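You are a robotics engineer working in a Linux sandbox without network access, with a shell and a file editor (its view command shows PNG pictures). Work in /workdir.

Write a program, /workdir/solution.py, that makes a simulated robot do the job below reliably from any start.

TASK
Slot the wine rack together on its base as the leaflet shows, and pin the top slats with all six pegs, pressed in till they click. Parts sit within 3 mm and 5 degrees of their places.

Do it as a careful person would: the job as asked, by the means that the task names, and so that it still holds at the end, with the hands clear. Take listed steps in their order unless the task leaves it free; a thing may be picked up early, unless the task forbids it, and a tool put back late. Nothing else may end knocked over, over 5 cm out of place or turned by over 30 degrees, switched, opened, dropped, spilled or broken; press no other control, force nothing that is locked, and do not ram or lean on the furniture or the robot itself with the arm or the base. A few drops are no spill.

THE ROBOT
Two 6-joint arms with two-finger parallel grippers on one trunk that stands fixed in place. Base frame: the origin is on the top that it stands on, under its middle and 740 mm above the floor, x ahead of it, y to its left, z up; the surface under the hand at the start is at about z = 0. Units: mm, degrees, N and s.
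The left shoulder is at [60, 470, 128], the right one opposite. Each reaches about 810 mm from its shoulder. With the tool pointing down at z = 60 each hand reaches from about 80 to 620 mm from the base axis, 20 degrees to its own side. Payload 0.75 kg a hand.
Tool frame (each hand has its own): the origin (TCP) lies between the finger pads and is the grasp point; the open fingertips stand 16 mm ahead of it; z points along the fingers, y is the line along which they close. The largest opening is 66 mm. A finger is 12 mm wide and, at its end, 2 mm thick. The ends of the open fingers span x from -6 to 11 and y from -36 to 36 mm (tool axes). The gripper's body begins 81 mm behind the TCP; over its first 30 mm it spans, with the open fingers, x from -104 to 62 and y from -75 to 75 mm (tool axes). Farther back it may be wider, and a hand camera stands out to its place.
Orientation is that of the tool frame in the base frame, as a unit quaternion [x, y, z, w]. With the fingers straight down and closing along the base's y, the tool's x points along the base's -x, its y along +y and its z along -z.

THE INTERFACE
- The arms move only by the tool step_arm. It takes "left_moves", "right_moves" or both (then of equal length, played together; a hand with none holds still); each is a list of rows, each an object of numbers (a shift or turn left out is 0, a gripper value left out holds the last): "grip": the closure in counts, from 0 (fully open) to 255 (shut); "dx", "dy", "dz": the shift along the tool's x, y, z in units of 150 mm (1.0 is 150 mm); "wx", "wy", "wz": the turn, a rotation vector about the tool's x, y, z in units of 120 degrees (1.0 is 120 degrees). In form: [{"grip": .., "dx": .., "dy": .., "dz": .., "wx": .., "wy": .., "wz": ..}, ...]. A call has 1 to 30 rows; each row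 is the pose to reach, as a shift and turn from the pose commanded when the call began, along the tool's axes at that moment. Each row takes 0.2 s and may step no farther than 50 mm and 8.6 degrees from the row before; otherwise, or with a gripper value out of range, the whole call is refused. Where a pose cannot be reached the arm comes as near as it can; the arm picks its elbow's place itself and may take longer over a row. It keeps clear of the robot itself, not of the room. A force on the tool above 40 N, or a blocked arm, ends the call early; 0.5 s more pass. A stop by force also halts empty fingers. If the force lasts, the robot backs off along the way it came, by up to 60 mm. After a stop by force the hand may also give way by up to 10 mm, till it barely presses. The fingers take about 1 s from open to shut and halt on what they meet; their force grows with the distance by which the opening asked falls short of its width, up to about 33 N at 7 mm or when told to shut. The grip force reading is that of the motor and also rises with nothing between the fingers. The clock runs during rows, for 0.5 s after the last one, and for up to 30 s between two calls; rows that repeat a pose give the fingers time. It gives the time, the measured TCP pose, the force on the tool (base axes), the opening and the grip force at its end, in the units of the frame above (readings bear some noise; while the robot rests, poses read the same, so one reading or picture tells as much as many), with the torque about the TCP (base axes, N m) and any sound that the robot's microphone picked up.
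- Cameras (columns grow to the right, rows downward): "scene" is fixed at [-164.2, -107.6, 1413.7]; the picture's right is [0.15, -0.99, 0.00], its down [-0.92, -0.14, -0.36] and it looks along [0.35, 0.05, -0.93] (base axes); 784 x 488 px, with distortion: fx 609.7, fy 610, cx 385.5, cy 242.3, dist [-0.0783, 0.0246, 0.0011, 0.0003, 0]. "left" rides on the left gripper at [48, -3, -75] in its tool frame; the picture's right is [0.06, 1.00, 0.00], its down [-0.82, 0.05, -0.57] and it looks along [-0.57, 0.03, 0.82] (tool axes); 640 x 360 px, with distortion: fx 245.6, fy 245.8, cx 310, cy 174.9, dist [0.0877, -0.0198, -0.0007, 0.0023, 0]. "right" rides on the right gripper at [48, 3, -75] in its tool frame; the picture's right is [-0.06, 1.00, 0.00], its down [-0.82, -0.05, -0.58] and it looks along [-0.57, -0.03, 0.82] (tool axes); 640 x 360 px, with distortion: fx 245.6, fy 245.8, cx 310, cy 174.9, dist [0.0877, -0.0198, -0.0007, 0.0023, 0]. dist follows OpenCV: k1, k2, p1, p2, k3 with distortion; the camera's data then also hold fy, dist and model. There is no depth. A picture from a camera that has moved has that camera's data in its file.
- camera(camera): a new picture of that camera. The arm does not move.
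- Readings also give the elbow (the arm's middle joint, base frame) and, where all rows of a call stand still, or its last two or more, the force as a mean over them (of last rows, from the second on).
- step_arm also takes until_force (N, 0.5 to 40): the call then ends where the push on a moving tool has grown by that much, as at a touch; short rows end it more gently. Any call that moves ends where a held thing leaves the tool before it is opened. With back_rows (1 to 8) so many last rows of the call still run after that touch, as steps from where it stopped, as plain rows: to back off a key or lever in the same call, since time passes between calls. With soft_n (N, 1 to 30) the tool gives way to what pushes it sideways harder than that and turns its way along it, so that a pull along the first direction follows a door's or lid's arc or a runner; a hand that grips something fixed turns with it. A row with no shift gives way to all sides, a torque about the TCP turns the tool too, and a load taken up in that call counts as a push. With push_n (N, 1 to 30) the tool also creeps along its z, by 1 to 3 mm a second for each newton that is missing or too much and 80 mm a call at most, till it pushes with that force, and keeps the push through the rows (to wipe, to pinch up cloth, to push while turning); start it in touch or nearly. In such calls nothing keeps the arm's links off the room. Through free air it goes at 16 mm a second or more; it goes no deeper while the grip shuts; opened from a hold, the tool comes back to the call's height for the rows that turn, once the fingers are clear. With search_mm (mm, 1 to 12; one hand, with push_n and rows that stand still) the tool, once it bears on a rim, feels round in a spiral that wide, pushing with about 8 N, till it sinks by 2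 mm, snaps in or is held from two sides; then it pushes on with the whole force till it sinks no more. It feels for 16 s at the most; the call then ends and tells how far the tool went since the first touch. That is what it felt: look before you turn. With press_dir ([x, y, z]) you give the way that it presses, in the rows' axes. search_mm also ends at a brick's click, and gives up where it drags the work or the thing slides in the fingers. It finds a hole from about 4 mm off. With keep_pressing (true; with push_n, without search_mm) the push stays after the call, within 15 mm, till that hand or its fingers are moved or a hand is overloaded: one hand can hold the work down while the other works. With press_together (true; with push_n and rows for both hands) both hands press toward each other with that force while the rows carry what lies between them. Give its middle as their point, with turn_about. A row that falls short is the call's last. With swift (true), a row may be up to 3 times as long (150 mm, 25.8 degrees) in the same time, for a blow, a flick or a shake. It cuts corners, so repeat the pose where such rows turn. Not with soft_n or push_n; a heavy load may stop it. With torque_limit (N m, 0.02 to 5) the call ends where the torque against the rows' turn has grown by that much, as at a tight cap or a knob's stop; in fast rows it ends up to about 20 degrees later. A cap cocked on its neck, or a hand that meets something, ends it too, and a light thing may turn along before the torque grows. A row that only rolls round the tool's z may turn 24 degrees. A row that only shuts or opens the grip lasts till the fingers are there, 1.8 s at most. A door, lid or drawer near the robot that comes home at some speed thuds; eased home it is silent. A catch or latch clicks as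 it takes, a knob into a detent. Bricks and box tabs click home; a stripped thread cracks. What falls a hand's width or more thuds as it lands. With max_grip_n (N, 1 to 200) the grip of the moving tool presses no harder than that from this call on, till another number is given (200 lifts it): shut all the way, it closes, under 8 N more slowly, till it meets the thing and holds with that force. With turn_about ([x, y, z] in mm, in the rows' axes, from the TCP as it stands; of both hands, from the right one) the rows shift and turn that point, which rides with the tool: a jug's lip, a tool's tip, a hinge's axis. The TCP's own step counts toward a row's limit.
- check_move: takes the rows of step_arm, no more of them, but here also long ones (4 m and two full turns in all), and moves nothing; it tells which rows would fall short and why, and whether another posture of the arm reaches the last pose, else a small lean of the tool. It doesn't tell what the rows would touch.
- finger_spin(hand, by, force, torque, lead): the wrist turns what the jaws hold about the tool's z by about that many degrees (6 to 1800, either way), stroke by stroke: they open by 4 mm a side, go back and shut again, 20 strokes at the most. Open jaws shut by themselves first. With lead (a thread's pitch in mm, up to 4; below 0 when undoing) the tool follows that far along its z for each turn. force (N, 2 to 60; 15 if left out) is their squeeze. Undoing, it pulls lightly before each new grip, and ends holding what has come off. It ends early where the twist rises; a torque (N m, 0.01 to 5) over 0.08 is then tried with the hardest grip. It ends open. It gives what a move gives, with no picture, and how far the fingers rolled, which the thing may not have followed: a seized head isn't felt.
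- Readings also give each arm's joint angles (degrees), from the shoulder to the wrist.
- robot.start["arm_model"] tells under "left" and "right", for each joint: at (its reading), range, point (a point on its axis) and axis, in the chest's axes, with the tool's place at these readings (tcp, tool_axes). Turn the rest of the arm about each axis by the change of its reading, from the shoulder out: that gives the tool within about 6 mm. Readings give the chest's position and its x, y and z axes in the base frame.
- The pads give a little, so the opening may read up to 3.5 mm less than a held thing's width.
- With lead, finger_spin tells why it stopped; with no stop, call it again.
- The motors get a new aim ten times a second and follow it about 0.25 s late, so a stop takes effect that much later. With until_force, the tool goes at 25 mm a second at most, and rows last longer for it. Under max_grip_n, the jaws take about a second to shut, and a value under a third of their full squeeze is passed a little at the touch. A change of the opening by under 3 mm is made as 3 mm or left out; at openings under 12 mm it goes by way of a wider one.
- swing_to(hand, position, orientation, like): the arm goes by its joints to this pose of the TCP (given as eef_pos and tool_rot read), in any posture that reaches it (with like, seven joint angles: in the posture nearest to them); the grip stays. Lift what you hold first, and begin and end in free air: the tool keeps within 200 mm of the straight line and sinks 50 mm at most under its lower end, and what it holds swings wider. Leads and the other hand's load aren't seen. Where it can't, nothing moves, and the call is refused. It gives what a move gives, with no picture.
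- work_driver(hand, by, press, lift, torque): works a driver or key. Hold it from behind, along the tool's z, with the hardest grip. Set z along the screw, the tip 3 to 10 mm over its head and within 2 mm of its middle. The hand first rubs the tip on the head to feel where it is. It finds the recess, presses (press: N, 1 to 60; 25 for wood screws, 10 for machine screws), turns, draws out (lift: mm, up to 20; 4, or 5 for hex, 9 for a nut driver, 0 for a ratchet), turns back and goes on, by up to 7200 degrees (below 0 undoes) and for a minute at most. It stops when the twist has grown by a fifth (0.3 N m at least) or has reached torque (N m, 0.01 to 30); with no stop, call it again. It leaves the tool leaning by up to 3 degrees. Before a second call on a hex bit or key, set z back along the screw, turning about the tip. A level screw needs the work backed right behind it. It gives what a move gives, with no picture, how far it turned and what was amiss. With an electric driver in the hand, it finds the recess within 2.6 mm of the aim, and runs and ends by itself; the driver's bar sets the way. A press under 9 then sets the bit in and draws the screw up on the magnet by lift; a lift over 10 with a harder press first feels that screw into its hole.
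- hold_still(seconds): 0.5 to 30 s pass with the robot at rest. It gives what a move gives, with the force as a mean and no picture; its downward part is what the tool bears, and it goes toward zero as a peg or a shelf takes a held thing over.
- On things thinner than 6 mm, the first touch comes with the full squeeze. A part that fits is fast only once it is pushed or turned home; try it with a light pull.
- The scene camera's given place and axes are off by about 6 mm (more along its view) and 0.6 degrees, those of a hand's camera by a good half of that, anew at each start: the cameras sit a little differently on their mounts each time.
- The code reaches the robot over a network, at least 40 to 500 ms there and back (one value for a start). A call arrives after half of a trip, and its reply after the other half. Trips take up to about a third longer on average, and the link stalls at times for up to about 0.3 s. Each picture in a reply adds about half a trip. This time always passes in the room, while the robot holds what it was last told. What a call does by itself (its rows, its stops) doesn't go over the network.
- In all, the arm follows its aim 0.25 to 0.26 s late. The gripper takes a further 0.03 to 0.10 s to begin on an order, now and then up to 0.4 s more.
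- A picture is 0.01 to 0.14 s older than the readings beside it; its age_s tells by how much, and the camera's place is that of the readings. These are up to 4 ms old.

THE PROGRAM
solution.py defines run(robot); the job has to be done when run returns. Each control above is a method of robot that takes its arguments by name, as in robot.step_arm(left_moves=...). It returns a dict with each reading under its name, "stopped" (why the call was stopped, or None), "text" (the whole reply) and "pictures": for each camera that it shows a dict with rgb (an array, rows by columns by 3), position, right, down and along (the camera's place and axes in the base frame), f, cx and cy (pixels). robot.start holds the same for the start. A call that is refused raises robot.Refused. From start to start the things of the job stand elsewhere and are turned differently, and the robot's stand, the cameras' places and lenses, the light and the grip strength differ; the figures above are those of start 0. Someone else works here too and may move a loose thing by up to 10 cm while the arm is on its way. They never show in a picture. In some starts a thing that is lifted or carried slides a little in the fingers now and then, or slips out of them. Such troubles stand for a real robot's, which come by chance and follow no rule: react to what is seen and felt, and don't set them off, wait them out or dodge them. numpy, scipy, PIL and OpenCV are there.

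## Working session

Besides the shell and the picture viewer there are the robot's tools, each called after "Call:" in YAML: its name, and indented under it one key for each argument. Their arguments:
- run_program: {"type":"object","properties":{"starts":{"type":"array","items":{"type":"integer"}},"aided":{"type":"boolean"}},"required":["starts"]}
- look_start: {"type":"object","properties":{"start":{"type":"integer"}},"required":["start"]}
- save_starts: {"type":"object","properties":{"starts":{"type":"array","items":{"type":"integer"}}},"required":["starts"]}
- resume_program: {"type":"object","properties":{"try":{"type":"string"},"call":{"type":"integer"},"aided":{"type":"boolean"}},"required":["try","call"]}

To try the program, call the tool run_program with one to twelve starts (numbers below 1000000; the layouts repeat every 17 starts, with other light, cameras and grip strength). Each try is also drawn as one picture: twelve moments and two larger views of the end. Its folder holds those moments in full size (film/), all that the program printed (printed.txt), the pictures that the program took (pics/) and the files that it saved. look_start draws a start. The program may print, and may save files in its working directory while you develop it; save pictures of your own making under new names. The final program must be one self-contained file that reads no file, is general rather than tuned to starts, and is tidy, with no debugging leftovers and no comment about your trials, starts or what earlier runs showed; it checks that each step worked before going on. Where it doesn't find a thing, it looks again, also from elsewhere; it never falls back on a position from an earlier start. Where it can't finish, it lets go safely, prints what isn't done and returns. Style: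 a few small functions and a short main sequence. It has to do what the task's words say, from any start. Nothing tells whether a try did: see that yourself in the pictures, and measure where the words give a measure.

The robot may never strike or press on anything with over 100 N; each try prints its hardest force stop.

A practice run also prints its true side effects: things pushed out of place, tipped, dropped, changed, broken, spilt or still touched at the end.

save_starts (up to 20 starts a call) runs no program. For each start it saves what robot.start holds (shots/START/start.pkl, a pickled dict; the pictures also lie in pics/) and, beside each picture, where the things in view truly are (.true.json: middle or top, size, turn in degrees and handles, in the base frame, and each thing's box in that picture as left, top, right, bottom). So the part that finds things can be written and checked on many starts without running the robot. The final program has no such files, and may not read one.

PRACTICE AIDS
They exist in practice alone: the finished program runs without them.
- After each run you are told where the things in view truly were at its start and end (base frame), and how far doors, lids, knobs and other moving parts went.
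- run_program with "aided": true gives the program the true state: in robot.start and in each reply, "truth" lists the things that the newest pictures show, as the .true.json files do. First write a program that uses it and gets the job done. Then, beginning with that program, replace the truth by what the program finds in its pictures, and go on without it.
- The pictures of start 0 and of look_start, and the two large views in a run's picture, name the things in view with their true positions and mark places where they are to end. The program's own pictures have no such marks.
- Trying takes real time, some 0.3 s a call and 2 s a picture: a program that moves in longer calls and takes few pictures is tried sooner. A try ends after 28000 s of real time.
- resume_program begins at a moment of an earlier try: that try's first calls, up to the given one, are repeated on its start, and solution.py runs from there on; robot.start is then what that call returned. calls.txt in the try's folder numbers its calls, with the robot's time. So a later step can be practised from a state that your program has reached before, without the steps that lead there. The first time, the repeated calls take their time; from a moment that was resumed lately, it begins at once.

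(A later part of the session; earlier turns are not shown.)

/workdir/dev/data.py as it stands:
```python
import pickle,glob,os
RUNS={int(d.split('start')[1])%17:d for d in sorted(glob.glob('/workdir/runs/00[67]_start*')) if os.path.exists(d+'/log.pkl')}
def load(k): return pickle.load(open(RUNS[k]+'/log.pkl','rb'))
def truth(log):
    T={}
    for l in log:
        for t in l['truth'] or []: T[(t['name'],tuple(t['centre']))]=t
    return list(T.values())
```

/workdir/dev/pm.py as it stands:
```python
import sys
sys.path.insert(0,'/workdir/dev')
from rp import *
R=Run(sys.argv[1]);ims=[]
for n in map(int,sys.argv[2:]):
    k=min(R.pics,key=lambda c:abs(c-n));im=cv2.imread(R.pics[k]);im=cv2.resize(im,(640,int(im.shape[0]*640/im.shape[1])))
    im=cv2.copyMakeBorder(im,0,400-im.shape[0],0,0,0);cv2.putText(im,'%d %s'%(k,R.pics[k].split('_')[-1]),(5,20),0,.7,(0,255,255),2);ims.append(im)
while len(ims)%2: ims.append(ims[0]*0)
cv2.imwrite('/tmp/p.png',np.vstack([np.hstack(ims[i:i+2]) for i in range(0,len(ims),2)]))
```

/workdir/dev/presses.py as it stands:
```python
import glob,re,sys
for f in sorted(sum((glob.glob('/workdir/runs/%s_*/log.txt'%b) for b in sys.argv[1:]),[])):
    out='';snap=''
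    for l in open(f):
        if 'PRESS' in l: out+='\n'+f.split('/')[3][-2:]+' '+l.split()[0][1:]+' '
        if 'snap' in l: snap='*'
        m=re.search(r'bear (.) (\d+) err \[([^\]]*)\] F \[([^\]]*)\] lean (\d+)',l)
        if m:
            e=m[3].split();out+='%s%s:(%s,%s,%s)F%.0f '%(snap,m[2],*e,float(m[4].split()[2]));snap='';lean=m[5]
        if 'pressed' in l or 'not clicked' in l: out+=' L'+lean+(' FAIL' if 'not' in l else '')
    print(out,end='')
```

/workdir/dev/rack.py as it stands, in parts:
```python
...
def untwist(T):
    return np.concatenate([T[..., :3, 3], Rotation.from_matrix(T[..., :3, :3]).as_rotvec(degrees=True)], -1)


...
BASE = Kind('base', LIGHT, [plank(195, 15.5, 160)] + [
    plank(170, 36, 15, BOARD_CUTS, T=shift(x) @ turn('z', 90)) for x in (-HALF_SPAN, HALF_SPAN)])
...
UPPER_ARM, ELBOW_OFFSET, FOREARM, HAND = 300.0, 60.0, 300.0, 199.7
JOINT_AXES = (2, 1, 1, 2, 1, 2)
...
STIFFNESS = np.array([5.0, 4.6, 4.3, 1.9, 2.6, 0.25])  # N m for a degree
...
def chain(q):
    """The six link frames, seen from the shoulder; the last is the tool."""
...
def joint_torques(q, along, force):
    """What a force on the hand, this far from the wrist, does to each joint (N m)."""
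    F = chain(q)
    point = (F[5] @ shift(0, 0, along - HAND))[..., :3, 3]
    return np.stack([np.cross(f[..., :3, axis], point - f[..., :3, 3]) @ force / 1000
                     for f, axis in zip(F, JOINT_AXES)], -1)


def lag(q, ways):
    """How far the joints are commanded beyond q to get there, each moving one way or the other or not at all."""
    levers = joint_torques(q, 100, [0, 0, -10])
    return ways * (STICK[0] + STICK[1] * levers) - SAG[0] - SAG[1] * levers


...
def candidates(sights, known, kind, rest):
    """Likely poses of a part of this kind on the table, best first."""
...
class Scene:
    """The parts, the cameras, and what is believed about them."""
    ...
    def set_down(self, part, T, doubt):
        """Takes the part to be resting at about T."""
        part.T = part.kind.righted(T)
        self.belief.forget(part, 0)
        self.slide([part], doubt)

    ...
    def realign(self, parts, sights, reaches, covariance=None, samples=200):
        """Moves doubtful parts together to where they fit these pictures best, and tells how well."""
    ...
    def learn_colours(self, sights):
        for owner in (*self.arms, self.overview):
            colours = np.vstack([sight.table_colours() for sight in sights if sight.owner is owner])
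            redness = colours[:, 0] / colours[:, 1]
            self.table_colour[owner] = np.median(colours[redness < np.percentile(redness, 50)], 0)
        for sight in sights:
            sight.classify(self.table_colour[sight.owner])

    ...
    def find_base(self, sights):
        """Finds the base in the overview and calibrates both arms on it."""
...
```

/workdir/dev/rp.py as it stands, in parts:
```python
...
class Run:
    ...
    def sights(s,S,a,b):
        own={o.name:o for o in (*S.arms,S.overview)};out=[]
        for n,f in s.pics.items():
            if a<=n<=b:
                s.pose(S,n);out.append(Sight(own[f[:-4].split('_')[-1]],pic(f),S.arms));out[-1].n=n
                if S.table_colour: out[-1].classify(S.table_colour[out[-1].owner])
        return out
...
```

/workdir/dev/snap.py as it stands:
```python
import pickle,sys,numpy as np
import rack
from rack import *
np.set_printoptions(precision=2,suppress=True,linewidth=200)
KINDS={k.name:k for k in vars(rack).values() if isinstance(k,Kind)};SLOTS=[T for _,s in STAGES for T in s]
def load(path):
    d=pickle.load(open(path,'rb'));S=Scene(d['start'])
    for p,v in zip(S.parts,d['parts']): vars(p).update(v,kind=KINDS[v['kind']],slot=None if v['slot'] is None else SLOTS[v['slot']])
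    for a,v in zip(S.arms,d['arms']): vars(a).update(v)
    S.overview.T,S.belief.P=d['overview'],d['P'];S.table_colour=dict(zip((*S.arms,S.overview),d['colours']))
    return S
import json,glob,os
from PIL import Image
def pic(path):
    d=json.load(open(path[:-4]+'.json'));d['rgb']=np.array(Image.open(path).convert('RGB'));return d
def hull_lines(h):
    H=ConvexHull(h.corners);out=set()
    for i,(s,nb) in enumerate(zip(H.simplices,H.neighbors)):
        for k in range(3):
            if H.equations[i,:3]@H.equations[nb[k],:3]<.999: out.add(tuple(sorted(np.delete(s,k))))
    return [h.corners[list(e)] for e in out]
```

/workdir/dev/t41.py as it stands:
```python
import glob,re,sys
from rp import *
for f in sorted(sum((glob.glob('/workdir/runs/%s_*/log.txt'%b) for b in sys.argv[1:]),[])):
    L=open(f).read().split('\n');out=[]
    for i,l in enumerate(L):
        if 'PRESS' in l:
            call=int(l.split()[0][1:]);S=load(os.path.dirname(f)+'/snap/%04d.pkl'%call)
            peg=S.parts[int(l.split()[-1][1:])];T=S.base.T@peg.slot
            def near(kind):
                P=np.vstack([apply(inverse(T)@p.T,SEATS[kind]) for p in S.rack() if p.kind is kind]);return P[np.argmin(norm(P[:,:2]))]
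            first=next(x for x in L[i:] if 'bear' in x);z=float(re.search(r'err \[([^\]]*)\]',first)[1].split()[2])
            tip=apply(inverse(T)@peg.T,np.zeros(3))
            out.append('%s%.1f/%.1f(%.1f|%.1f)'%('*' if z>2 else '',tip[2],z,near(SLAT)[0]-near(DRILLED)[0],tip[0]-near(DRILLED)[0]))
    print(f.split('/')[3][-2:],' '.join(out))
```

```bash
cd /workdir; ls runs/032_start79/pics | wc -l; ls runs/032_start79/pics | sed -n '1,400p' | grep png | tr '\n' ' ' | cut -c1-1500; cat dev/rp.py
```

```text
552
000_left.png 000_right.png 000_scene.png 001_scene.png 002_left.png 003_right.png 008_left.png 009_right.png 011_left.png 012_right.png 015_left.png 016_right.png 019_left.png 020_right.png 023_left.png 024_right.png 025_scene.png 029_left.png 030_right.png 032_left.png 033_right.png 038_left.png 039_right.png 040_scene.png 045_left.png 046_right.png 054_right.png 056_scene.png 070_right.png 077_left.png 078_scene.png 090_left.png 095_left.png 096_scene.png 105_left.png 106_right.png 109_left.png 110_right.png 113_left.png 114_right.png 119_left.png 120_right.png 126_left.png 127_scene.png 134_left.png 135_right.png 138_left.png 139_right.png 147_left.png 148_right.png 152_left.png 153_right.png 158_right.png 159_scene.png 171_right.png 172_left.png 174_right.png 175_left.png 183_right.png 184_left.png 188_right.png 189_left.png 195_left.png 196_scene.png 206_left.png 207_right.png 209_left.png 210_right.png 215_left.png 216_right.png 220_left.png 221_right.png 225_left.png 226_right.png 232_left.png 233_scene.png 240_left.png 241_right.png 245_left.png 246_right.png 249_left.png 250_right.png 254_left.png 255_right.png 261_left.png 262_scene.png 270_left.png 272_right.png 274_left.png 275_right.png 278_left.png 279_right.png 283_left.png 284_right.png 291_right.png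 292_scene.png 303_right.png 304_left.png 307_right.png 308_left.png 311_right.png 312_left.png 316_right.png 317_left.png 323_right.png 324_scene.png 331_right.png 332_left.png 339_right.png 344_left.png 345_scene
import os;os.environ['OMP_NUM_THREADS']=os.environ['OPENBLAS_NUM_THREADS']='1'
from snap import *
import time
np.set_printoptions(precision=1,suppress=True,linewidth=200)
class Run:
    def __init__(s,name):
        s.dir='/workdir/runs/'+name
        cams=[int(l.split()[0]) for l in open(s.dir+'/calls.txt') if l.split()[-1]=='camera']
        files=sorted((f for f in glob.glob(s.dir+'/pics/*.png') if '/000_' not in f),key=lambda f:int(f.split('/')[-1].split('_')[0]))
        s.pics=dict(zip(cams[-len(files):],files));s.data=pickle.load(open(s.dir+'/data.pkl','rb'));s.snaps=sorted(glob.glob(s.dir+'/snap/*.pkl'))
    def scene(s,call): return load([f for f in s.snaps if int(f[-8:-4])<=call or f==s.snaps[0]][-1])
    def pose(s,S,call):
        r=[r for r in s.data if r['n']<=call]
        if r:
            for a,v in zip(S.arms,r[-1]['arms']): a.q,a.width=v['q'],v['w']
    def sights(s,S,a,b):
        own={o.name:o for o in (*S.arms,S.overview)};out=[]
        for n,f in s.pics.items():
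            if a<=n<=b:
                s.pose(S,n);out.append(Sight(own[f[:-4].split('_')[-1]],pic(f),S.arms));out[-1].n=n
                if S.table_colour: out[-1].classify(S.table_colour[out[-1].owner])
        return out
    def survey(s):
        S=Scene(pickle.load(open(s.snaps[0],'rb'))['start']);sights=s.sights(S,1,39);S.learn_colours(sights);return S,sights
def draw(s,traces,k=2):
    im=np.clip(s.image,0,255).astype(np.uint8)[...,::-1];im=cv2.resize(im,None,fx=k,fy=k,interpolation=cv2.INTER_CUBIC)
    for t in traces:
        if t.sight is s and t.part.T is not None:
            t.place();e,c=t.match(1)
            for u,a,b in zip(t.at,e,c): cv2.circle(im,tuple(np.round(u*k+(k-1)/2).astype(int)),1,(0,255,0) if abs(a)<1 and b>.15 else (255,0,0),-1)
    return im
def crops(sights,point,traces=(),r=30,k=4,cols=6,classes=True):
    ims=[]
    for s in sights:
        u=s.project(np.array(point,float))
        if s.shows(u) and apply(inverse(s.T),np.array(point,float))[2]>20:
            def cut(im,k): return cv2.getRectSubPix(im,(2*r*k,2*r*k),tuple(u*k))
            a=cut(draw(s,traces,k),k);cv2.putText(a,'%s %s'%(s.owner.name,getattr(s,'n','')),(3,12),0,.45,(0,255,255))
            if classes: a=np.vstack([a,cut(cv2.resize(np.uint8(s.classes[...,::-1]*255),None,fx=k,fy=k),k)[r*k//2:-r*k//2]])
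            ims.append(a)
    while len(ims)%cols: ims.append(ims[0]*0)
    cv2.imwrite('/tmp/p.png',np.vstack([np.hstack(ims[i:i+cols]) for i in range(0,len(ims),cols)]))
def name(S,p): return '%s%d'%(p.kind.name[0],S.parts.index(p))
```

```bash
cd /workdir/dev; python3 pm.py 032_start79 543 548 562 573 581 585 586 592
```

```text
(no output)
```

View /tmp/p.png

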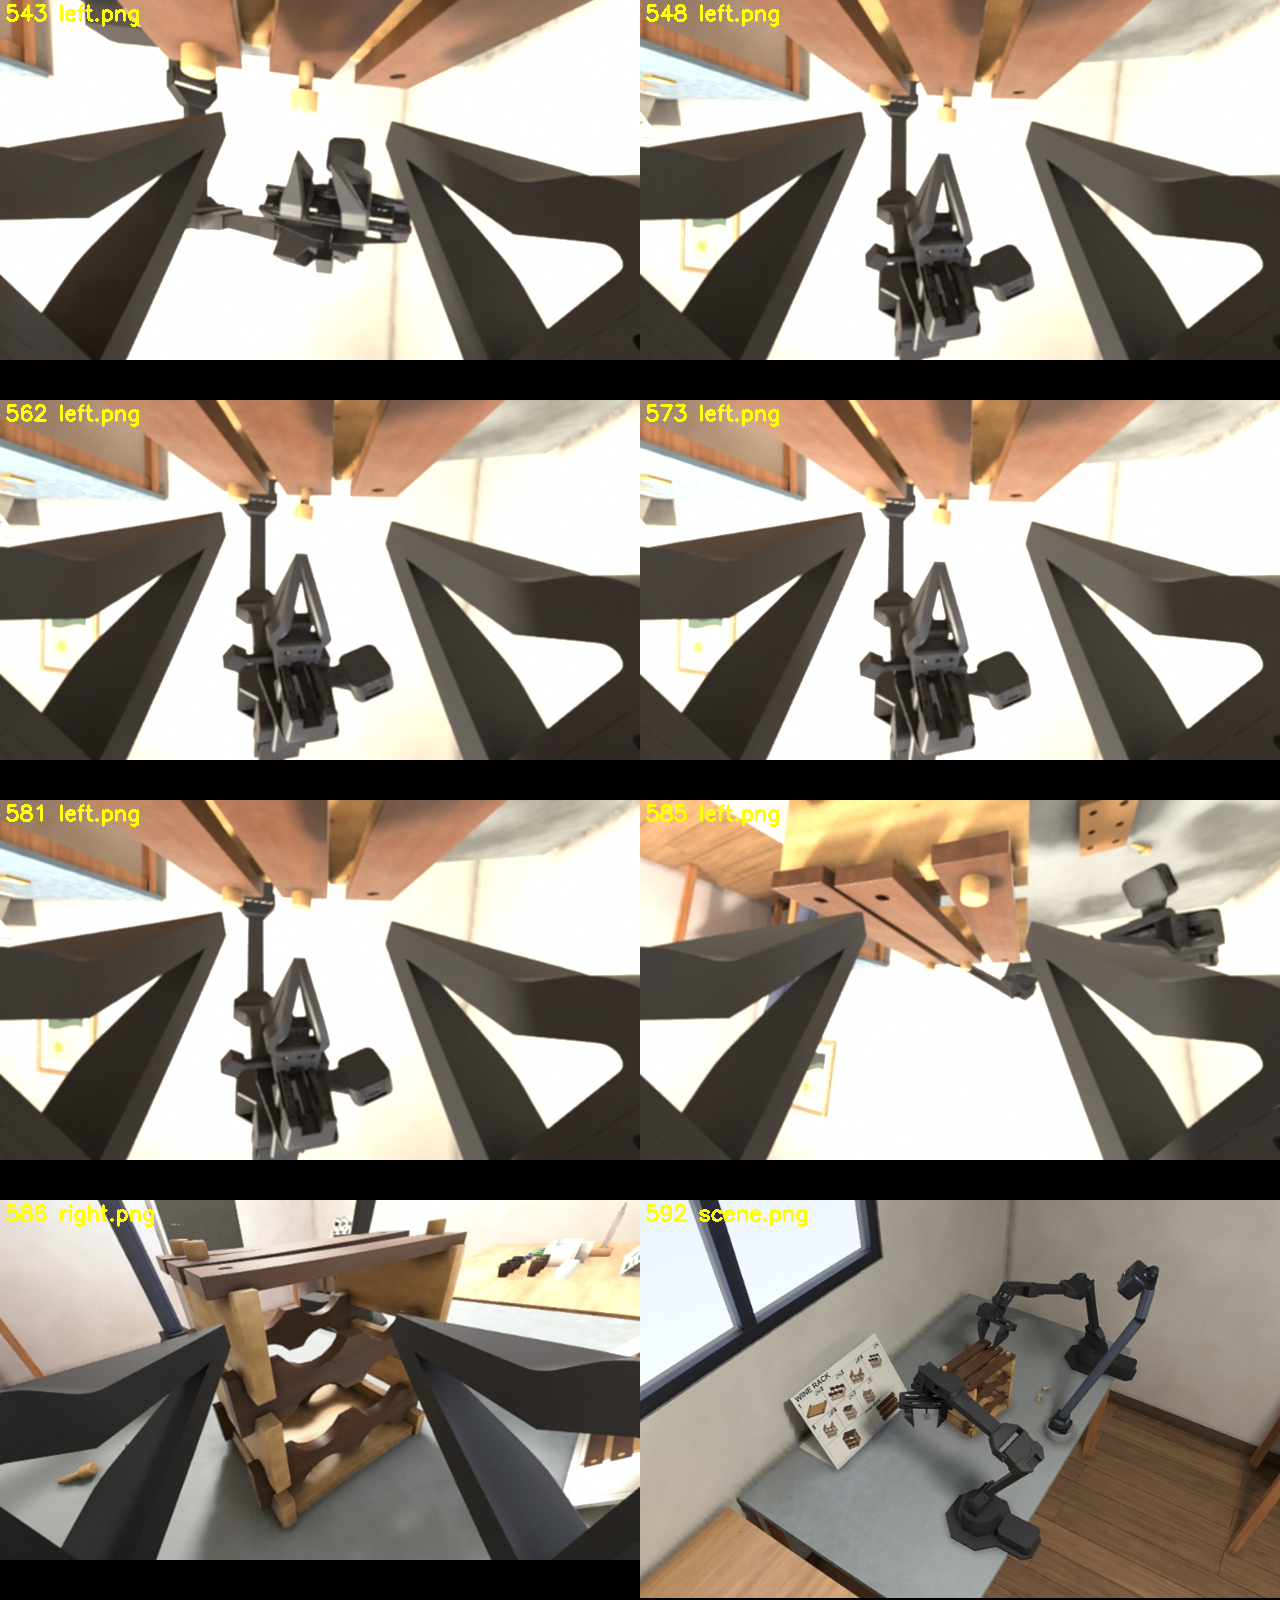

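```bash
cd /workdir/dev; cat > t50.py <<'E'
import glob,re,sys
from rp import *
rows=[]
for d in sorted(glob.glob('/workdir/runs/028_*')+glob.glob('/workdir/runs/032_*')):
    data={r['n']:r for r in pickle.load(open(d+'/data.pkl','rb'))}
    for l in open(d+'/log.txt'):
        m=re.search(r'\[(\d+) .*bear (.) (\d+) err \[([^\]]*)\] F \[([^\]]*)\] lean (\d+)',l)
        if m:
            a=data[int(m[1])]['arms'][m[2]=='r'];q=a['q']
            lev=joint_torques(q,HAND+16,np.array([0,0,-1.]))
            dj=a['c']-q-lag(q,0)+a['bias']
            e=np.array(m[4].split(),float);rad=np.array([np.cos(np.radians(q[0])),np.sin(np.radians(q[0]))])
            rows.append(np.r_[int(m[3]),int(m[6]),e[:2]@rad,e[1]*rad[0]-e[0]*rad[1],e[2],float(m[5].split()[2]),lev,dj,q])
R=np.array(rows);np.set_printoptions(precision=2)
for F in (12,22,25,28,31):
    for lean in (0,10,20,30,40,50):
        k=(R[:,0]==F)&(R[:,1]==lean)
        if k.sum()>3: print(F,lean,k.sum(),'rad,tan,z,F',np.median(R[k,2:6],0),'lev',np.median(R[k,6:12],0)[[1,2,4]],'defl',np.median(R[k,12:18],0)[[1,2,4]],'impliedF',np.median((R[k,12:18]*STIFFNESS/(R[k,6:12]+1e-9)),0)[[1,2,4]])
E
python3 t50.py
```

```text
12 10 21 rad,tan,z,F [-1.76  0.3  -0.3  12.6 ] lev [0.39 0.33 0.04] defl [0.52 0.83 0.05] impliedF [ 5.87 10.62  3.41]
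12 20 69 rad,tan,z,F [-1.93 -0.05 -0.6  11.5 ] lev [0.47 0.37 0.07] defl [0.54 0.87 0.11] impliedF [ 5.72 10.24  4.19]
12 30 35 rad,tan,z,F [-2.32 -0.06 -0.9  11.5 ] lev [0.52 0.4  0.11] defl [0.75 0.82 0.36] impliedF [6.39 8.7  8.82]
12 40 9 rad,tan,z,F [-2.19  0.69 -1.4  10.9 ] lev [0.58 0.43 0.13] defl [0.75 0.95 0.48] impliedF [6.04 9.55 9.33]
22 10 40 rad,tan,z,F [-3.84  0.57  0.05 17.7 ] lev [0.39 0.33 0.04] defl [1.72 1.19 0.19] impliedF [20.14 15.29 12.92]
22 20 125 rad,tan,z,F [-4.43 -0.04 -0.3  17.3 ] lev [0.47 0.37 0.07] defl [2.05 1.17 0.51] impliedF [20.28 13.73 18.08]
22 30 69 rad,tan,z,F [-4.86 -0.17  0.   17.3 ] lev [0.52 0.4  0.11] defl [2.4  1.23 0.79] impliedF [20.96 13.15 19.04]
22 40 17 rad,tan,z,F [-5.09  0.88 -0.6  18.1 ] lev [0.57 0.43 0.13] defl [2.58 1.33 0.84] impliedF [20.65 13.18 16.59]
25 10 21 rad,tan,z,F [-4.57  0.58 -1.1  18.4 ] lev [0.39 0.33 0.04] defl [1.99 1.22 0.25] impliedF [24.   15.5  18.45]
25 20 63 rad,tan,z,F [-4.86 -0.03 -1.5  17.4 ] lev [0.47 0.37 0.07] defl [2.39 1.23 0.54] impliedF [23.96 14.3  20.09]
25 30 35 rad,tan,z,F [-5.54 -0.36 -1.   18.5 ] lev [0.52 0.4  0.11] defl [2.8  1.2  0.96] impliedF [24.62 12.88 23.56]
25 40 8 rad,tan,z,F [-6.29  1.1  -1.6  16.7 ] lev [0.57 0.43 0.13] defl [3.09 1.28 1.11] impliedF [24.53 12.67 21.3 ]
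28 10 4 rad,tan,z,F [-4.9  1.   0.1 22.7] lev [0.41 0.33 0.04] defl [2.73 1.1  0.68] impliedF [30.25 14.11 43.38]
28 20 17 rad,tan,z,F [-4.19  0.38 -0.6  25.  ] lev [0.49 0.37 0.07] defl [2.76 1.42 0.75] impliedF [26.38 16.78 26.02]
28 30 18 rad,tan,z,F [-4.98 -0.27 -0.1  22.6 ] lev [0.52 0.4  0.11] defl [3.23 1.48 1.17] impliedF [28.3  15.58 28.07]
28 40 4 rad,tan,z,F [-5.76 -0.15 -0.45 21.85] lev [0.57 0.43 0.14] defl [3.57 1.65 1.38] impliedF [28.93 16.27 26.45]
31 30 5 rad,tan,z,F [-7.79 -0.99 -3.9  19.9 ] lev [0.53 0.4  0.1 ] defl [3.49 1.   1.32] impliedF [31.12 10.77 32.03]
```

```bash
cd /workdir/dev; cat > t51.py <<'E'
import glob,re,sys
from rp import *
rows=[]
for d in sorted(glob.glob('/workdir/runs/028_*')+glob.glob('/workdir/runs/032_*')):
    data={r['n']:r for r in pickle.load(open(d+'/data.pkl','rb'))}
    for l in open(d+'/log.txt'):
        m=re.search(r'\[(\d+) .*(bear|straight) (.) (\d+|d) ',l)
        if m:
            a=data[int(m[1])]['arms'][m[3]=='r'];q=a['q'];Fr=chain(q)
            tau=joint_torques(q,HAND,np.array(a['F']))+np.array([f[:3,ax]@a['M'] for f,ax in zip(Fr,JOINT_AXES)])
            rows.append(np.r_[int(m[4]) if m[2]=='bear' else 0,int(d[-2:]),m[3]=='r',-tau,a['c']-q,-lag(q,0),joint_torques(q,HAND+16,np.array([0,0,-1.]))])
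R=np.array(rows);np.set_printoptions(precision=2)
for F in (0,12,22,25,28):
    k=R[:,0]==F
    print(F,k.sum(),'tau',np.median(R[k,3:9],0),'defl',np.median(R[k,9:15]+R[k,15:21],0),'impl F',np.median(R[k,3:9]/(R[k,21:27]+1e-9),0)[[1,2,4]])
for j in range(6):
  for name,k in (('free',R[:,0]==0),('bear',R[:,0]>0)):
    x=R[k,9+j]+R[k,15+j];y=R[k,3+j];p=np.polyfit(x,y,1);print(j,name,p,np.std(y-np.polyval(p,x)),np.std(y))
k=(R[:,0]>0)
for j in (1,2,4):
    x=R[k,9+j]+R[k,15+j];y=R[k,3+j];o=np.argsort(x);print(j,[(round(x[i].mean(),2),round(y[i].mean(),2)) for i in np.array_split(o,10)])
E
python3 t51.py | sed 's/np.float64//g'
```

```text
0 4737 tau [-0.01 -0.06  0.42 -0.    0.1  -0.  ] defl [ 0.01  0.06  0.12 -0.01 -0.06  0.  ] impl F [-0.14  1.48  1.25]
12 134 tau [-0.    4.56  5.06 -0.03  1.87  0.  ] defl [-0.    0.71  0.89 -0.02  0.22 -0.04] impl F [ 9.49 13.21 23.04]
22 251 tau [-0.02  7.67  7.21 -0.05  2.15 -0.  ] defl [-0.    2.19  1.21 -0.03  0.56 -0.  ] impl F [16.22 18.76 26.62]
25 127 tau [-0.07  7.96  7.12 -0.04  2.04 -0.01] defl [ 0.    2.53  1.21 -0.02  0.65 -0.01] impl F [16.59 19.43 27.14]
28 43 tau [-0.08 10.76  9.91 -0.11  3.17 -0.01] defl [ 0.01  3.08  1.46 -0.11  0.96 -0.05] impl F [21.35 24.8  34.45]
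0 free [ 0.67 -0.03] 0.46250618730395254 0.4763426033821094
0 bear [ 1.11 -0.03] 0.33269390652936487 0.3631063838903267
1 free [0.8  0.02] 1.448044034229409 1.7102581182024335
1 bear [2.16 2.94] 1.1810539303878123 2.230244701212148
2 free [2.   0.18] 1.1251718885518132 1.5789270445458425
2 bear [3.31 3.16] 1.4497179471084485 1.8497244123386765
3 free [0.25 0.  ] 0.2315622506713836 0.23958414282825924
3 bear [ 0.7  -0.01] 0.2037380032650226 0.24494877469574025
4 free [-0.63  0.13] 0.846761120097246 0.8748851665950732
4 bear [1.27 1.41] 0.6478443341483199 0.8162530654653183
5 free [ 0.04 -0.  ] 0.03829615168637128 0.039906111086949546
5 bear [ 0.06 -0.  ] 0.02991096224620279 0.03209268238357227
1 [((0.46), (4.19)), ((0.78), (4.73)), ((1.48), (5.8)), ((1.94), (6.78)), ((2.12), (7.47)), ((2.26), (7.9)), ((2.41), (8.09)), ((2.56), (8.31)), ((2.81), (9.38)), ((3.42), (10.56))]
2 [((0.5), (5.05)), ((0.78), (6.05)), ((0.91), (5.96)), ((1.0), (6.09)), ((1.09), (6.83)), ((1.18), (6.91)), ((1.26), (7.46)), ((1.35), (7.4)), ((1.47), (7.98)), ((1.72), (9.07))]
4 [((-0.14), (1.39)), ((0.12), (1.66)), ((0.28), (1.79)), ((0.39), (1.77)), ((0.48), (2.02)), ((0.58), (2.0)), ((0.67), (2.08)), ((0.8), (2.37)), ((0.96), (2.69)), ((1.24), (3.17))]
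```

```bash
cd /workdir; sed -n '/^def press/,/^def push_free/p' bak/src_028/i_job.py; cd dev; python3 presses.py 032 | cut -c1-200 | head -40; python3 t41.py 032
```

```text
def press(rig, peg):
    """Pushes a peg that stands in its hole down with the shut fingertips till it clicks."""
    scene = rig.scene
    arm, way = plan_touch(scene, apply(scene.base.T @ peg.slot, PEG_TOP + [[0, 0, 26], [0, 0, 12], [0, 0, 0]]), peg)
    other, clicks, drift = scene.other(arm), rig.clicks, np.zeros(3)

    def tool(height):
        return shift(*apply(fitted_slot(scene, PEG, peg.slot), PEG_TOP) + [0, 0, height]) @ way

    rig.make_room(arm, arm.solve(np.array([tool(0), tool(40), backed_off(tool(20))])))
    rig.open_to(arm, 0)
    rig.travel(arm, arm.solve(tool(40)))
    rig.watch(other, peg.middle(), 170, peg, arm.solids(arm.solve(tool(0))))
    rig.look(other)
    if peg.T is None:
        raise Trouble('the peg is gone')
    proud = misfit(scene, peg, peg.slot)[2]
    rig.settle(arm, tool(proud + 5), 1.0)
    for force in (12, 22, 25, 28, 31):
        height = np.clip((arm.pose() - tool(3.5))[2, 3], 0, min(proud, 10))
        drift += [0.5, 0.5, 0] * (arm.pose() - tool(0))[:3, 3]
        rig.bear_down(arm, shift(*-drift) @ tool(height), force)
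        if rig.clicks > clicks:
            rig.bear_down(arm, shift(*-drift) @ tool(0), 22)
            break
    rig.straight(arm, tool(40))
    clicked = rig.clicks > clicks
    peg.T = fitted_slot(scene, PEG, peg.slot) @ shift(0, 0, 0 if clicked else proud / 2)
    scene.belief.forget(peg, np.diag([0.1, 0.1, 1 if clicked else 25, 0.1, 0.1, 0]))
    peg.home = clicked
    rig.look(other, doubtful=[peg] * (not clicked))
    peg.home = clicked or peg.T is not None and misfit(scene, peg, peg.slot)[2] < 1.5
    if not peg.home:
        raise Trouble('the peg has not clicked')


def push_free(rig, part):

78 537 12:(-1.8,-1.,-1.2)F12 22:(-3.4,-3.1,1.2)F16 *25:(-2.9,-3.7,-2.9)F17 22:(-2.5,-2.9,-0.5)F18  L20
78 584 12:(-1.9,1.7,0.2)F13 22:(-2.5,3.2,1.1)F21 25:(-2.8,4.1,-0.2)F17 *28:(-2.4,2.9,-0.6)F22 22:(-2.1,2.9,0.2)F18  L20
78 630 12:(-1.2,-2.2,-0.8)F8 22:(-2.6,-5.2,-0.5)F15 *25:(-2.6,-5.5,-2.)F16 22:(-2.2,-4.8,-0.9)F17  L20
78 671 12:(-1.2,2.5,-0.6)F13 22:(-1.9,3.9,-0.8)F16 *25:(-2.2,3.5,-1.6)F19 22:(-1.5,3.1,-0.)F21  L20
78 714 12:(-2.2,0.9,0.4)F12 22:(-3.2,2.8,2.7)F20 25:(-3.1,2.8,2.6)F24 28:(-2.9,3.,2.7)F25 *31:(-4.5,4.9,-4.5)F24 22:(-4.3,4.,0.1)F19  L30
78 777 12:(-1.4,-0.9,-1.4)F10 22:(-2.5,-3.3,1.3)F18 25:(-3.,-4.2,0.6)F18 *28:(-2.9,-4.2,-0.9)F24 22:(-2.8,-4.1,-0.8)F17  L30
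79 464 12:(-0.7,-1.6,-1.4)F10 22:(-1.6,-3.4,-3.6)F15 *25:(-1.7,-3.4,-1.3)F23 22:(-1.7,-3.6,-1.3)F18  L20
79 504 12:(-1.,1.2,-0.3)F11 22:(-2.1,2.9,1.5)F21 *25:(-2.2,4.,-3.1)F17 22:(-2.,3.4,0.6)F20  L20
79 543 12:(-1.8,-1.6,3.3)F14 12:(-2.5,-5.3,3.4)F2 12:(-2.7,0.2,2.9)F15 12:(-2.5,-5.7,3.1)F2 12:(-3.5,-0.1,2.1)F13 12:(-1.1,-5.9,3.2)F2 12:(-3.8,0.6,2.)F14 22:(-4.7,-6.8,3.2)F13 25:(-4.5,-6.4,3.4)F18 2
79 569 12:(-0.3,-1.8,0.)F9 22:(-1.,-3.5,2.8)F21 25:(-1.2,-3.5,2.7)F22 *28:(-0.9,-4.3,-4.4)F19 22:(-0.5,-3.3,0.)F20  L20
80 507 12:(-2.1,1.1,-0.7)F12 22:(-3.5,2.6,1.4)F19 25:(-3.6,2.8,-0.7)F16 *28:(-3.1,3.,-0.3)F26 22:(-3.1,3.,-0.3)F19  L20
80 550 12:(-1.3,1.8,-0.4)F13 22:(-2.9,3.6,-1.)F14 *25:(-2.3,3.2,-1.1)F20 22:(-2.3,2.9,0.4)F20  L10
80 590 12:(-1.3,1.8,0.)F13 22:(-2.1,2.6,-0.6)F16 *25:(-1.9,2.3,-2.1)F18 22:(-1.8,2.3,0.1)F21  L10
80 632 12:(-0.8,1.8,-0.7)F12 22:(-1.7,3.3,1.5)F22 25:(-3.1,4.1,-1.)F18 *28:(-3.,3.4,-0.1)F26 22:(-3.,3.4,-0.1)F20  L30
80 677 12:(-2.4,-1.9,-1.5)F12 22:(-2.8,-3.4,1.4)F21 *25:(-3.1,-3.5,-4.)F13 22:(-2.8,-3.2,-1.3)F17  L30
80 722 12:(-1.2,-1.8,-1.8)F10 22:(-1.9,-3.7,1.3)F20 25:(-2.3,-4.7,-1.)F18 *28:(-2.1,-5.1,-1.5)F20 22:(-2.,-5.2,-1.4)F18  L40
82 508 12:(-1.,2.4,-0.3)F10 22:(-2.4,3.1,0.3)F16 *25:(-2.4,3.3,-2.6)F20 22:(-2.1,2.9,0.1)F22  L10
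82 553 12:(-0.7,1.1,-0.2)F12 22:(-2.1,2.,-2.3)F19 *25:(-1.6,1.8,0.4)F25 22:(-1.5,1.8,0.8)F22  L10
82 594 12:(-1.,1.4,-0.8)F12 22:(-2.1,3.9,-2.3)F15 *25:(-1.9,3.3,-0.1)F23 22:(-2.4,4.,-0.1)F16  L30
82 638 12:(-1.8,1.3,-0.2)F11 22:(-3.1,3.1,-1.7)F16 *25:(-2.8,2.7,-0.9)F23 22:(-2.9,2.7,0.2)F16  L30
82 682 12:(-0.8,2.5,-0.7)F11 22:(-2.3,3.9,1.5)F21 25:(-2.4,4.8,2.7)F25 28:(-2.8,5.4,-0.2)F21 *31:(-2.8,5.2,0.1)F25 22:(-2.7,5.3,0.3)F18  L40
82 750 12:(-2.1,0.5,-0.5)F14 22:(-3.4,2.5,-1.3)F17 *25:(-3.2,2.4,-0.2)F24 22:(-3.2,2.1,0.8)F24  L10
83 475 12:(-0.9,-1.8,-1.6)F12 22:(-2.4,-3.,1.3)F20 25:(-3.3,-4.1,-1.9)F15 *28:(-2.4,-3.2,-1.6)F26 22:(-2.3,-3.3,-1.5)F18  L20
83 520 12:(-1.5,-1.4,-1.4)F11 22:(-3.7,-2.9,1.7)F21 25:(-4.,-3.5,-2.5)F20 *28:(-3.5,-3.1,-0.9)F26 22:(-3.5,-3.1,-0.8)F16  L30
83 563 12:(-1.9,-1.9,-0.8)F12 22:(-3.4,-4.,1.9)F21 25:(-3.9,-4.4,3.)F24 28:(-3.7,-4.5,2.7)F25 31:(-3.4,-4.7,2.8)F26  L40 FAIL
83 584 12:(-1.2,-0.9,-1.1)F11 *22:(-2.9,-2.,-3.6)F19 22:(-2.7,-2.2,-1.)F16  L40
83 624 12:(-0.9,1.7,-0.4)F11 22:(-2.1,3.1,-1.8)F15 *25:(-2.5,3.7,-0.9)F19 22:(-2.4,3.6,-0.1)F18  L20
83 672 12:(-1.4,1.9,-0.6)F11 22:(-2.2,3.5,1.6)F20 25:(-2.9,4.4,-0.4)F18 *28:(-2.5,4.,0.)F27 22:(-2.6,4.4,0.4)F16  L30
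83 735 12:(-0.6,2.5,-0.9)F12 22:(-2.,4.2,0.)F15 *25:(-1.8,4.1,-1.9)F20 22:(-1.6,4.,0.2)F20  L30
84 488 12:(-1.4,-1.2,-1.4)F12 22:(-2.5,-3.4,-0.6)F17 *25:(-2.1,-3.4,-1.6)F20 22:(-2.1,-3.3,-0.6)F19  L20
84 528 12:(-1.8,-1.9,-1.2)F10 22:(-2.6,-4.,-1.9)F15 *25:(-2.5,-3.8,-0.8)F22 22:(-2.4,-3.9,-0.9)F20  L20
84 572 12:(-0.6,1.9,-0.2)F9 22:(-1.9,4.4,-0.8)F16 *25:(-2.1,4.9,-1.7)F17 22:(-1.5,4.1,0.1)F20  L20
84 617 12:(-0.6,-1.3,-1.2)F11 22:(-1.8,-3.,1.1)F20 25:(-2.1,-3.6,1.4)F18 *28:(-1.6,-4.1,-1.2)F20 22:(-1.5,-4.3,-0.4)F18  L20
84 661 12:(-2.1,1.1,-0.7)F12 22:(-3.2,3.4,-2.)F14 *25:(-3.3,2.9,-0.5)F23 22:(-3.2,3.,-0.3)F20  L20
84 721 12:(-1.,1.5,-0.1)F12 22:(-2.3,3.2,1.2)F20 25:(-2.6,3.9,0.8)F17 *28:(-1.8,3.7,-1.4)F22 22:(-1.7,3.8,0.1)F18  L20
85 528 12:(-0.4,-2.1,-1.5)F12 22:(-1.9,-4.5,1.)F22 *25:(-2.3,-6.,-2.9)F15 22:(-2.3,-5.7,-0.6)F18  L20
85 570 12:(-2.5,-1.4,-1.1)F11 22:(-3.8,-2.6,0.8)F21 25:(-3.4,-3.5,-1.7)F16 *28:(-3.1,-2.9,-1.1)F27 22:(-3.,-3.,-1.1)F15  L20
85 609 12:(-1.2,-1.4,-1.3)F11 22:(-2.8,-3.4,1.6)F16 25:(-2.9,-4.2,0.2)F20 *28:(-2.9,-3.9,-1.3)F26 22:(-3.1,-4.6,-0.9)F10  L30
85 673 12:(-0.5,1.9,-0.4)F13 22:(-2.2,4.1,-2.)F17 *25:(-1.9,4.3,-0.3)F23 22:(-1.9,4.3,0.2)F18  L20
78 17.1/-1.2(-0.7|-0.4) 16.2/0.2(0.0|1.4) 12.7/-0.8(0.7|-4.9) 16.8/-0.6(0.2|1.1) 17.6/0.4(1.6|4.2) 16.0/-1.4(0.2|-6.2)
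79 15.1/-1.4(0.5|-0.2) 16.9/-0.3(-0.3|-0.7) *13.9/3.3(1.7|-1.1) 12.4/0.0(1.5|-1.0)
80 14.5/-0.7(-0.7|-0.3) 16.9/-0.4(0.2|0.1) 16.7/0.0(0.2|-0.0) 16.8/-0.7(-0.3|-0.0) 17.2/-1.5(-1.0|-2.8) 18.4/-1.8(-1.4|-0.5)
81 
82 16.9/-0.3(-0.5|0.1) 17.5/-0.2(1.0|3.6) 16.5/-0.8(-0.2|3.9) 13.8/-0.2(-0.3|-3.3) 17.2/-0.7(-0.8|0.1) 17.2/-0.5(0.4|1.6)
83 17.2/-1.6(0.3|0.4) 16.4/-1.4(-0.5|-0.2) 17.2/-0.8(-0.9|-0.3) 7.6/-1.1(-1.1|-1.1) 17.3/-0.4(-0.7|-0.2) 18.6/-0.6(-0.8|0.1) 17.0/-0.9(-0.3|2.0)
84 17.3/-1.4(0.0|0.5) 16.6/-1.2(-0.4|0.5) 14.6/-0.2(0.2|1.2) 17.2/-1.2(0.3|-3.6) 17.3/-0.7(-0.1|0.3) 16.3/-0.1(0.1|0.3)
85 16.6/-1.5(-0.7|-0.7) 17.7/-1.1(0.4|-2.3) 15.0/-1.3(-0.4|0.4) 17.0/-0.4(0.1|1.3) 17.9/-0.5(-0.2|0.8) 19.6/-0.4(-0.5|0.3)
86 
87 17.1/0.1(0.3|-0.2) 16.7/-0.2(-0.3|0.2) 16.2/-1.5(0.5|-2.4) 17.0/-0.9(-1.0|-3.9) 16.8/-1.0(-0.2|-6.4) 15.8/-0.4(-1.1|-0.6)
88 17.1/-1.3(-0.6|-0.9) 16.8/-1.2(0.5|-0.1) 16.4/-0.1(0.3|1.7) 16.3/-0.9(-0.6|-1.0) 14.5/-0.6(-0.9|-1.1) 16.5/-0.3(-0.6|1.3)
89 16.5/-1.4(0.5|0.2) 17.2/-1.6(-0.9|0.1) 16.7/-1.1(-0.9|-0.2) 17.4/-0.3(-0.5|0.6) 16.6/-0.3(-0.9|0.0) 16.4/0.1(-0.9|0.9)
```

```bash
cd /workdir/dev; python3 pm.py 032_start81 1 8 9 24 25 33; cat fh.py | head -60; cat snap.py
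```

```text
"""Harness: surveys with cached calibration, and the truth of each layout."""
from rp import *
import data,d1
EXTRA={0:[(447,-483)],3:[(496,-407),(585,-183)],4:[(508,-82),(487,-10)],5:[(564,-237)],6:[(554,-156),(309,-487)],7:[(629,-197),(85,-234)],8:[(510,-222),(625,-184)],9:[(490,-316),(561,-26)],10:[(520,-61)],12:[(618,-13)],13:[(673,-172)],14:[(416,-9),(625,194)],15:[(585,-286),(434,-194)]}
if not os.path.exists('cal/truth.pkl'):
    pickle.dump({k:[(d1.NAMES[t['name']].name,t['centre'][:2],t['yaw']) for t in data.truth(data.load(k)) if t['name'] in d1.NAMES]+[('peg',list(p),0) for p in EXTRA.get(k,[])] for k in range(17)},open('cal/truth.pkl','wb'))
TRUTH=pickle.load(open('cal/truth.pkl','rb'))
NEW=[os.path.basename(d) for d in sorted(glob.glob('/workdir/runs/01[89]_start*')+glob.glob('/workdir/runs/0[2-9]?_start*')) if glob.glob(d+'/snap/00*.pkl')]
def get(key):
    """key: layout number of the old surveys, or a run's name"""
    if isinstance(key,int): S,sights,_=d1.setup(key);k=key
    else: S,sights=Run(key).survey();k=int(key.split('start')[1])%17
    f='cal/%s.pkl'%key
    if not os.path.exists(f):
        S.find_base(sights)
        pickle.dump(([(a.offset,a.root,a.mount) for a in S.arms],S.overview.T,S.base.T,S.belief.P,S.belief.strayed,[s.wobble for s in sights]),open(f,'wb'))
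    A,S.overview.T,S.base.T,P,st,W=pickle.load(open(f,'rb'));n=36+6+6
    S.belief.P[:n,:n]=P[:n,:n];S.belief.strayed[:n]=st[:n]
    for a,v in zip(S.arms,A): a.offset,a.root,a.mount=v
    for s,w in zip(sights,W): s.wobble=w;s.nudge(np.zeros(6))
    return S,sights,TRUTH[k]
def judge(S,T):
    d=[]
    for n,c,_ in T:
        ps=[p.middle()[:2]-c for p in S.known() if p.kind.name==n]
        d.append(min(ps,key=norm) if ps else np.array([999,999.]))
    m=np.median(d,0)
    missed=[(n[0],int(c[0]),int(c[1])) for (n,c,_),e in zip(T,d) if norm(e-m)>9]
    false=[(name(S,p),*p.middle()[:2].round().astype(int).tolist()) for p in S.known() if p.kind.name in [t[0] for t in T] and min(norm(p.middle()[:2]-m-c) for n,c,_ in T if n==p.kind.name)>9]
    return m,missed,false
def keys(args): return [int(a) if a.isdigit() else a for a in args] or list(range(17))+NEW
def one(key):
    S,sights,T=get(key);t=time.process_time()
    S.find(sights);t=time.process_time()-t
    tr=S.traces(sights,S.known())
    for x in tr: x.equations(1)
    m,missed,false=judge(S,T)
    return '%s %.0fs %s missed %s false %s %s\n     %s'%(key,t,m,missed,false,[p.kind.name for p in (S.parts[1],S.parts[13]) if p.T is None],' '.join('%s%d'%(p.kind.name[0],100*agreement(tr,[p])[0]) for p in S.known()))
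if __name__=='__main__':
    from multiprocessing import Pool
    with Pool(2,maxtasksperchild=1) as P:
        for r in P.imap(one,keys(sys.argv[1:])): print(r,flush=True)
import pickle,sys,numpy as np
import rack
from rack import *
np.set_printoptions(precision=2,suppress=True,linewidth=200)
KINDS={k.name:k for k in vars(rack).values() if isinstance(k,Kind)};SLOTS=[T for _,s in STAGES for T in s]
def load(path):
    d=pickle.load(open(path,'rb'));S=Scene(d['start'])
    for p,v in zip(S.parts,d['parts']): vars(p).update(v,kind=KINDS[v['kind']],slot=None if v['slot'] is None else SLOTS[v['slot']])
    for a,v in zip(S.arms,d['arms']): vars(a).update(v)
    S.overview.T,S.belief.P=d['overview'],d['P'];S.table_colour=dict(zip((*S.arms,S.overview),d['colours']))
    return S
import json,glob,os
from PIL import Image
def pic(path):
    d=json.load(open(path[:-4]+'.json'));d['rgb']=np.array(Image.open(path).convert('RGB'));return d
def hull_lines(h):
    H=ConvexHull(h.corners);out=set()
    for i,(s,nb) in enumerate(zip(H.simplices,H.neighbors)):
        for k in range(3):
            if H.equations[i,:3]@H.equations[nb[k],:3]<.999: out.add(tuple(sorted(np.delete(s,k))))
    return [h.corners[list(e)] for e in out]
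```

View /tmp/p.png

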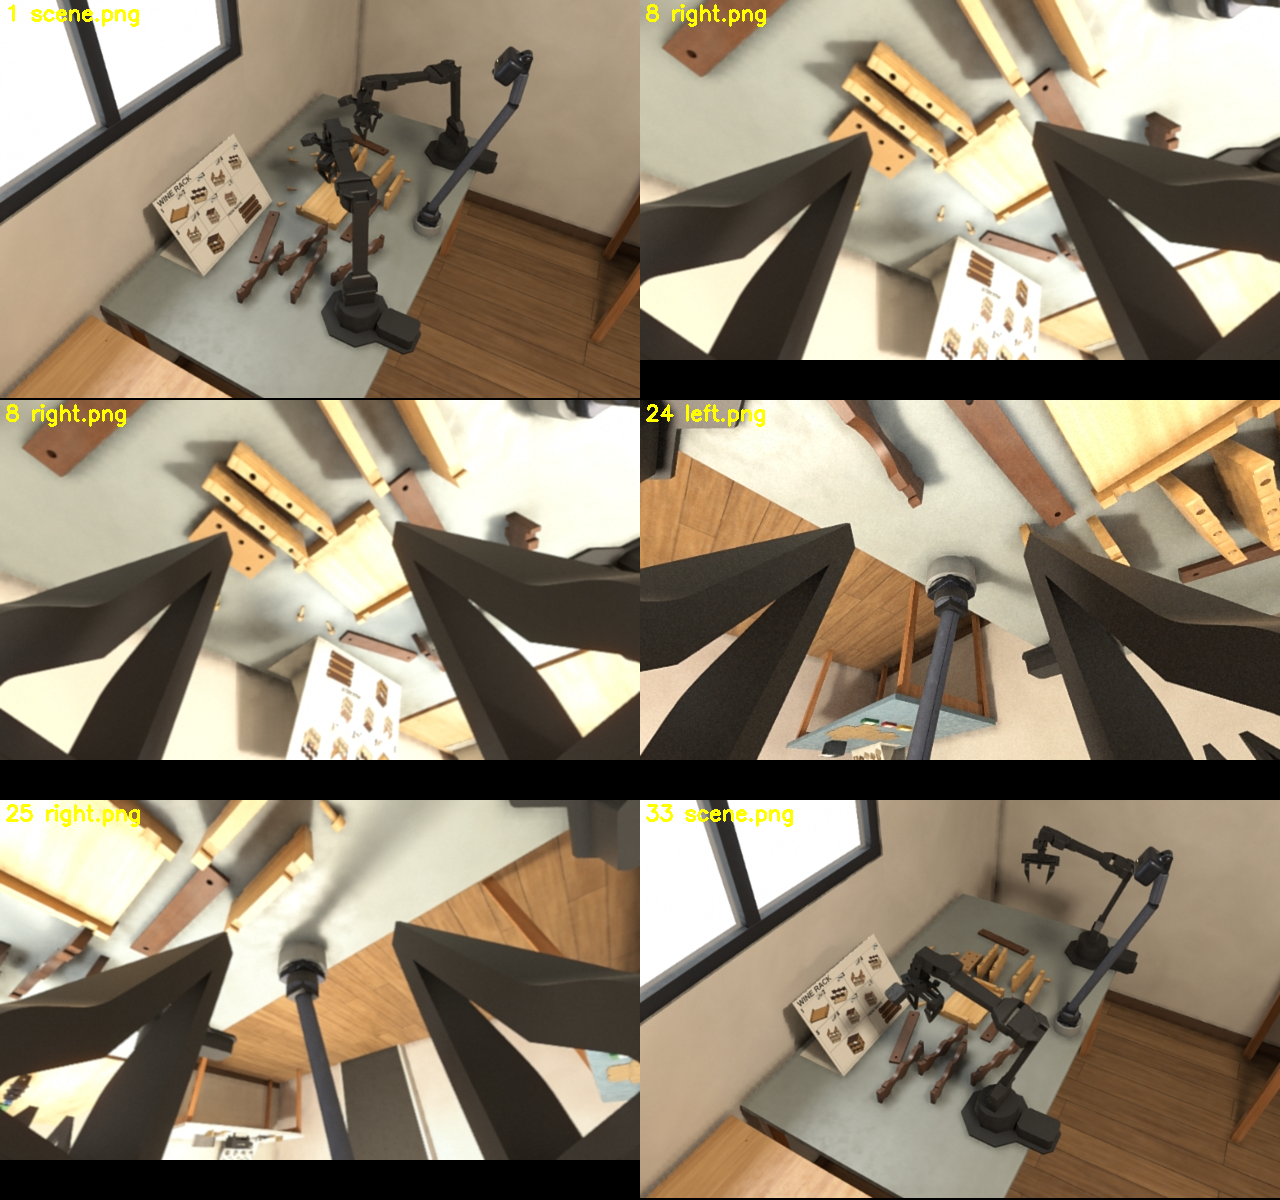

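Call:
save_starts:
  starts: [81]

```text
shots/81: start.pkl, pics/000_scene.true.json, pics/000_right.true.json, pics/000_left.true.json
```

```bash
cd /workdir/dev; cat > t52.py <<'E'
from rp import *
R=Run('032_start81');st=pickle.load(open('/workdir/shots/81/start.pkl','rb'))
S=Scene(st);sights=R.sights(S,1,39);S.learn_colours(sights)
print({o.name:c for o,c in S.table_colour.items()},[(s.n,s.owner.name) for s in sights if s.owner is S.overview])
ov=[s for s in sights if s.owner is S.overview]
for source in (ov,sights):
    for T in candidates(source,[],BASE,BASE.rest)[:4]:
        S.set_down(S.base,T,15.);f=S.realign([S.base],ov[-2:],(6,4,2.5,1.5));print(T[:2,3],untwist(T)[5],'->',untwist(S.base.T),round(f,2))
orig=Scene.calibrate
def cal(self,o,s):
    r=orig(self,o,s);print('  cal',o.name,round(r,2),o.offset,untwist(self.base.T));return r
Scene.calibrate=cal
S.find_base(sights);print(S.base.T)
ims=[np.hstack([np.uint8(np.clip(s.image,0,255))[...,::-1],np.uint8(s.classes[...,::-1]*255)]) for s in ov]
cv2.imwrite('/tmp/p.png',np.vstack(ims))
E
sleep 20; python3 t52.py
```

```text
{'left': array([169.6, 164.6, 146.5], dtype=float32), 'right': array([196.5, 192.4, 170.7], dtype=float32), 'scene': array([118.2, 115.8, 104.4], dtype=float32)} [(1, 'scene'), (21, 'scene'), (33, 'scene')]
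[378.  72.] 89.99999999999999 -> [379.5  66.    0.1  -0.    0.   87.5] 0.7
[387.   9.] 96.0 -> [379.3  64.9  -0.3   0.1   0.2  87.1] 0.67
[405.   9.] 105.00000000000001 -> [380.5  60.8  -0.7  -0.   -0.3  91.6] 0.49
[ 363. -195.] 12.000000000000002 -> [ 370.7 -142.7    0.1   -0.1   -0.     9.8] 0.33
[378.   9.] 96.0 -> [379.9  64.5  -0.4   0.1   0.   88.1] 0.67
[405. -75.] 110.99999999999997 -> [ 408.4 -104.3    0.    -0.2   -0.1  112.9] 0.31
[ 312. -150.] 0.0 -> [ 308.6 -132.7   -0.1    0.    -0.1    0.8] 0.44
[402. -42.] 110.99999999999997 -> [412.9 -65.8  -0.   -0.1   0.2 112.2] 0.26
  cal left 0.82 [ 1.   0.6 -0.7 -2.4 -0.3  1.4] [369.8  62.2   0.   -0.   -0.   87.2]
  cal right 0.36 [-2.9 -1.2 -0.9  6.1  2.2 -1.3] [367.9  66.3   0.   -0.   -0.   87. ]
  cal right 0.33 [-1.8 -2.9 -0.5  6.1  2.6 -0.2] [363.8  65.9   0.   -0.   -0.   86.6]
  cal right 0.32 [-3.6 -1.7 -1.3  5.8  3.4 -1.1] [369.9  64.1   0.   -0.   -0.   87.2]
  cal right 0.36 [-3.4 -1.5 -1.2  6.3  2.8 -1.7] [367.8  67.1   0.   -0.   -0.   87. ]
  cal right 0.34 [-3.8 -1.3 -1.8  6.4  3.4 -1.9] [369.3  67.2   0.   -0.   -0.   87.1]
  cal left 0.82 [ 1.3  0.6 -0.7 -2.4 -0.3  1.4] [370.9  63.   -0.    0.    0.3  87.5]
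  cal right 0.39 [-2.8 -2.2 -0.9  5.7  2.5 -1.4] [367.   64.5  -0.   -0.    0.3  87.2]
  cal right 0.32 [-3.4 -1.  -2.   5.8  3.4 -1.3] [370.5  66.2  -0.   -0.    0.3  87.5]
  cal right 0.35 [-3.6 -1.4 -2.   6.4  3.5 -1.8] [367.8  66.7  -0.   -0.    0.3  87.2]
  cal right 0.34 [-3.2 -1.1 -1.5  6.   2.9 -1.5] [369.   66.9  -0.   -0.    0.3  87.4]
  cal right 0.33 [-3.6 -1.2 -2.3  6.1  3.8 -1.6] [368.6  66.2  -0.   -0.    0.3  87.3]
  cal left 0.82 [ 1.9  0.6 -0.7 -2.4 -0.3  1.4] [374.5  65.4  -0.1  -0.1   0.2  88.1]
  cal right 0.27 [-3.1 -1.  -2.2  6.1  3.  -1.9] [369.9  68.4  -0.1  -0.1   0.2  87.7]
  cal right 0.33 [-3.  -1.2 -1.5  6.2  2.8 -1.5] [368.1  67.6  -0.1  -0.1   0.2  87.5]
  cal right 0.34 [-2.9 -1.  -1.8  6.2  3.  -1.6] [367.6  68.2  -0.1  -0.1   0.2  87.5]
  cal right 0.36 [-3.  -1.  -1.9  6.3  3.1 -1.6] [367.9  68.4  -0.1  -0.1   0.2  87.5]
  cal right 0.38 [-2.7 -1.9 -1.   5.9  2.6 -1.4] [366.9  66.   -0.1  -0.1   0.2  87.4]
None
```

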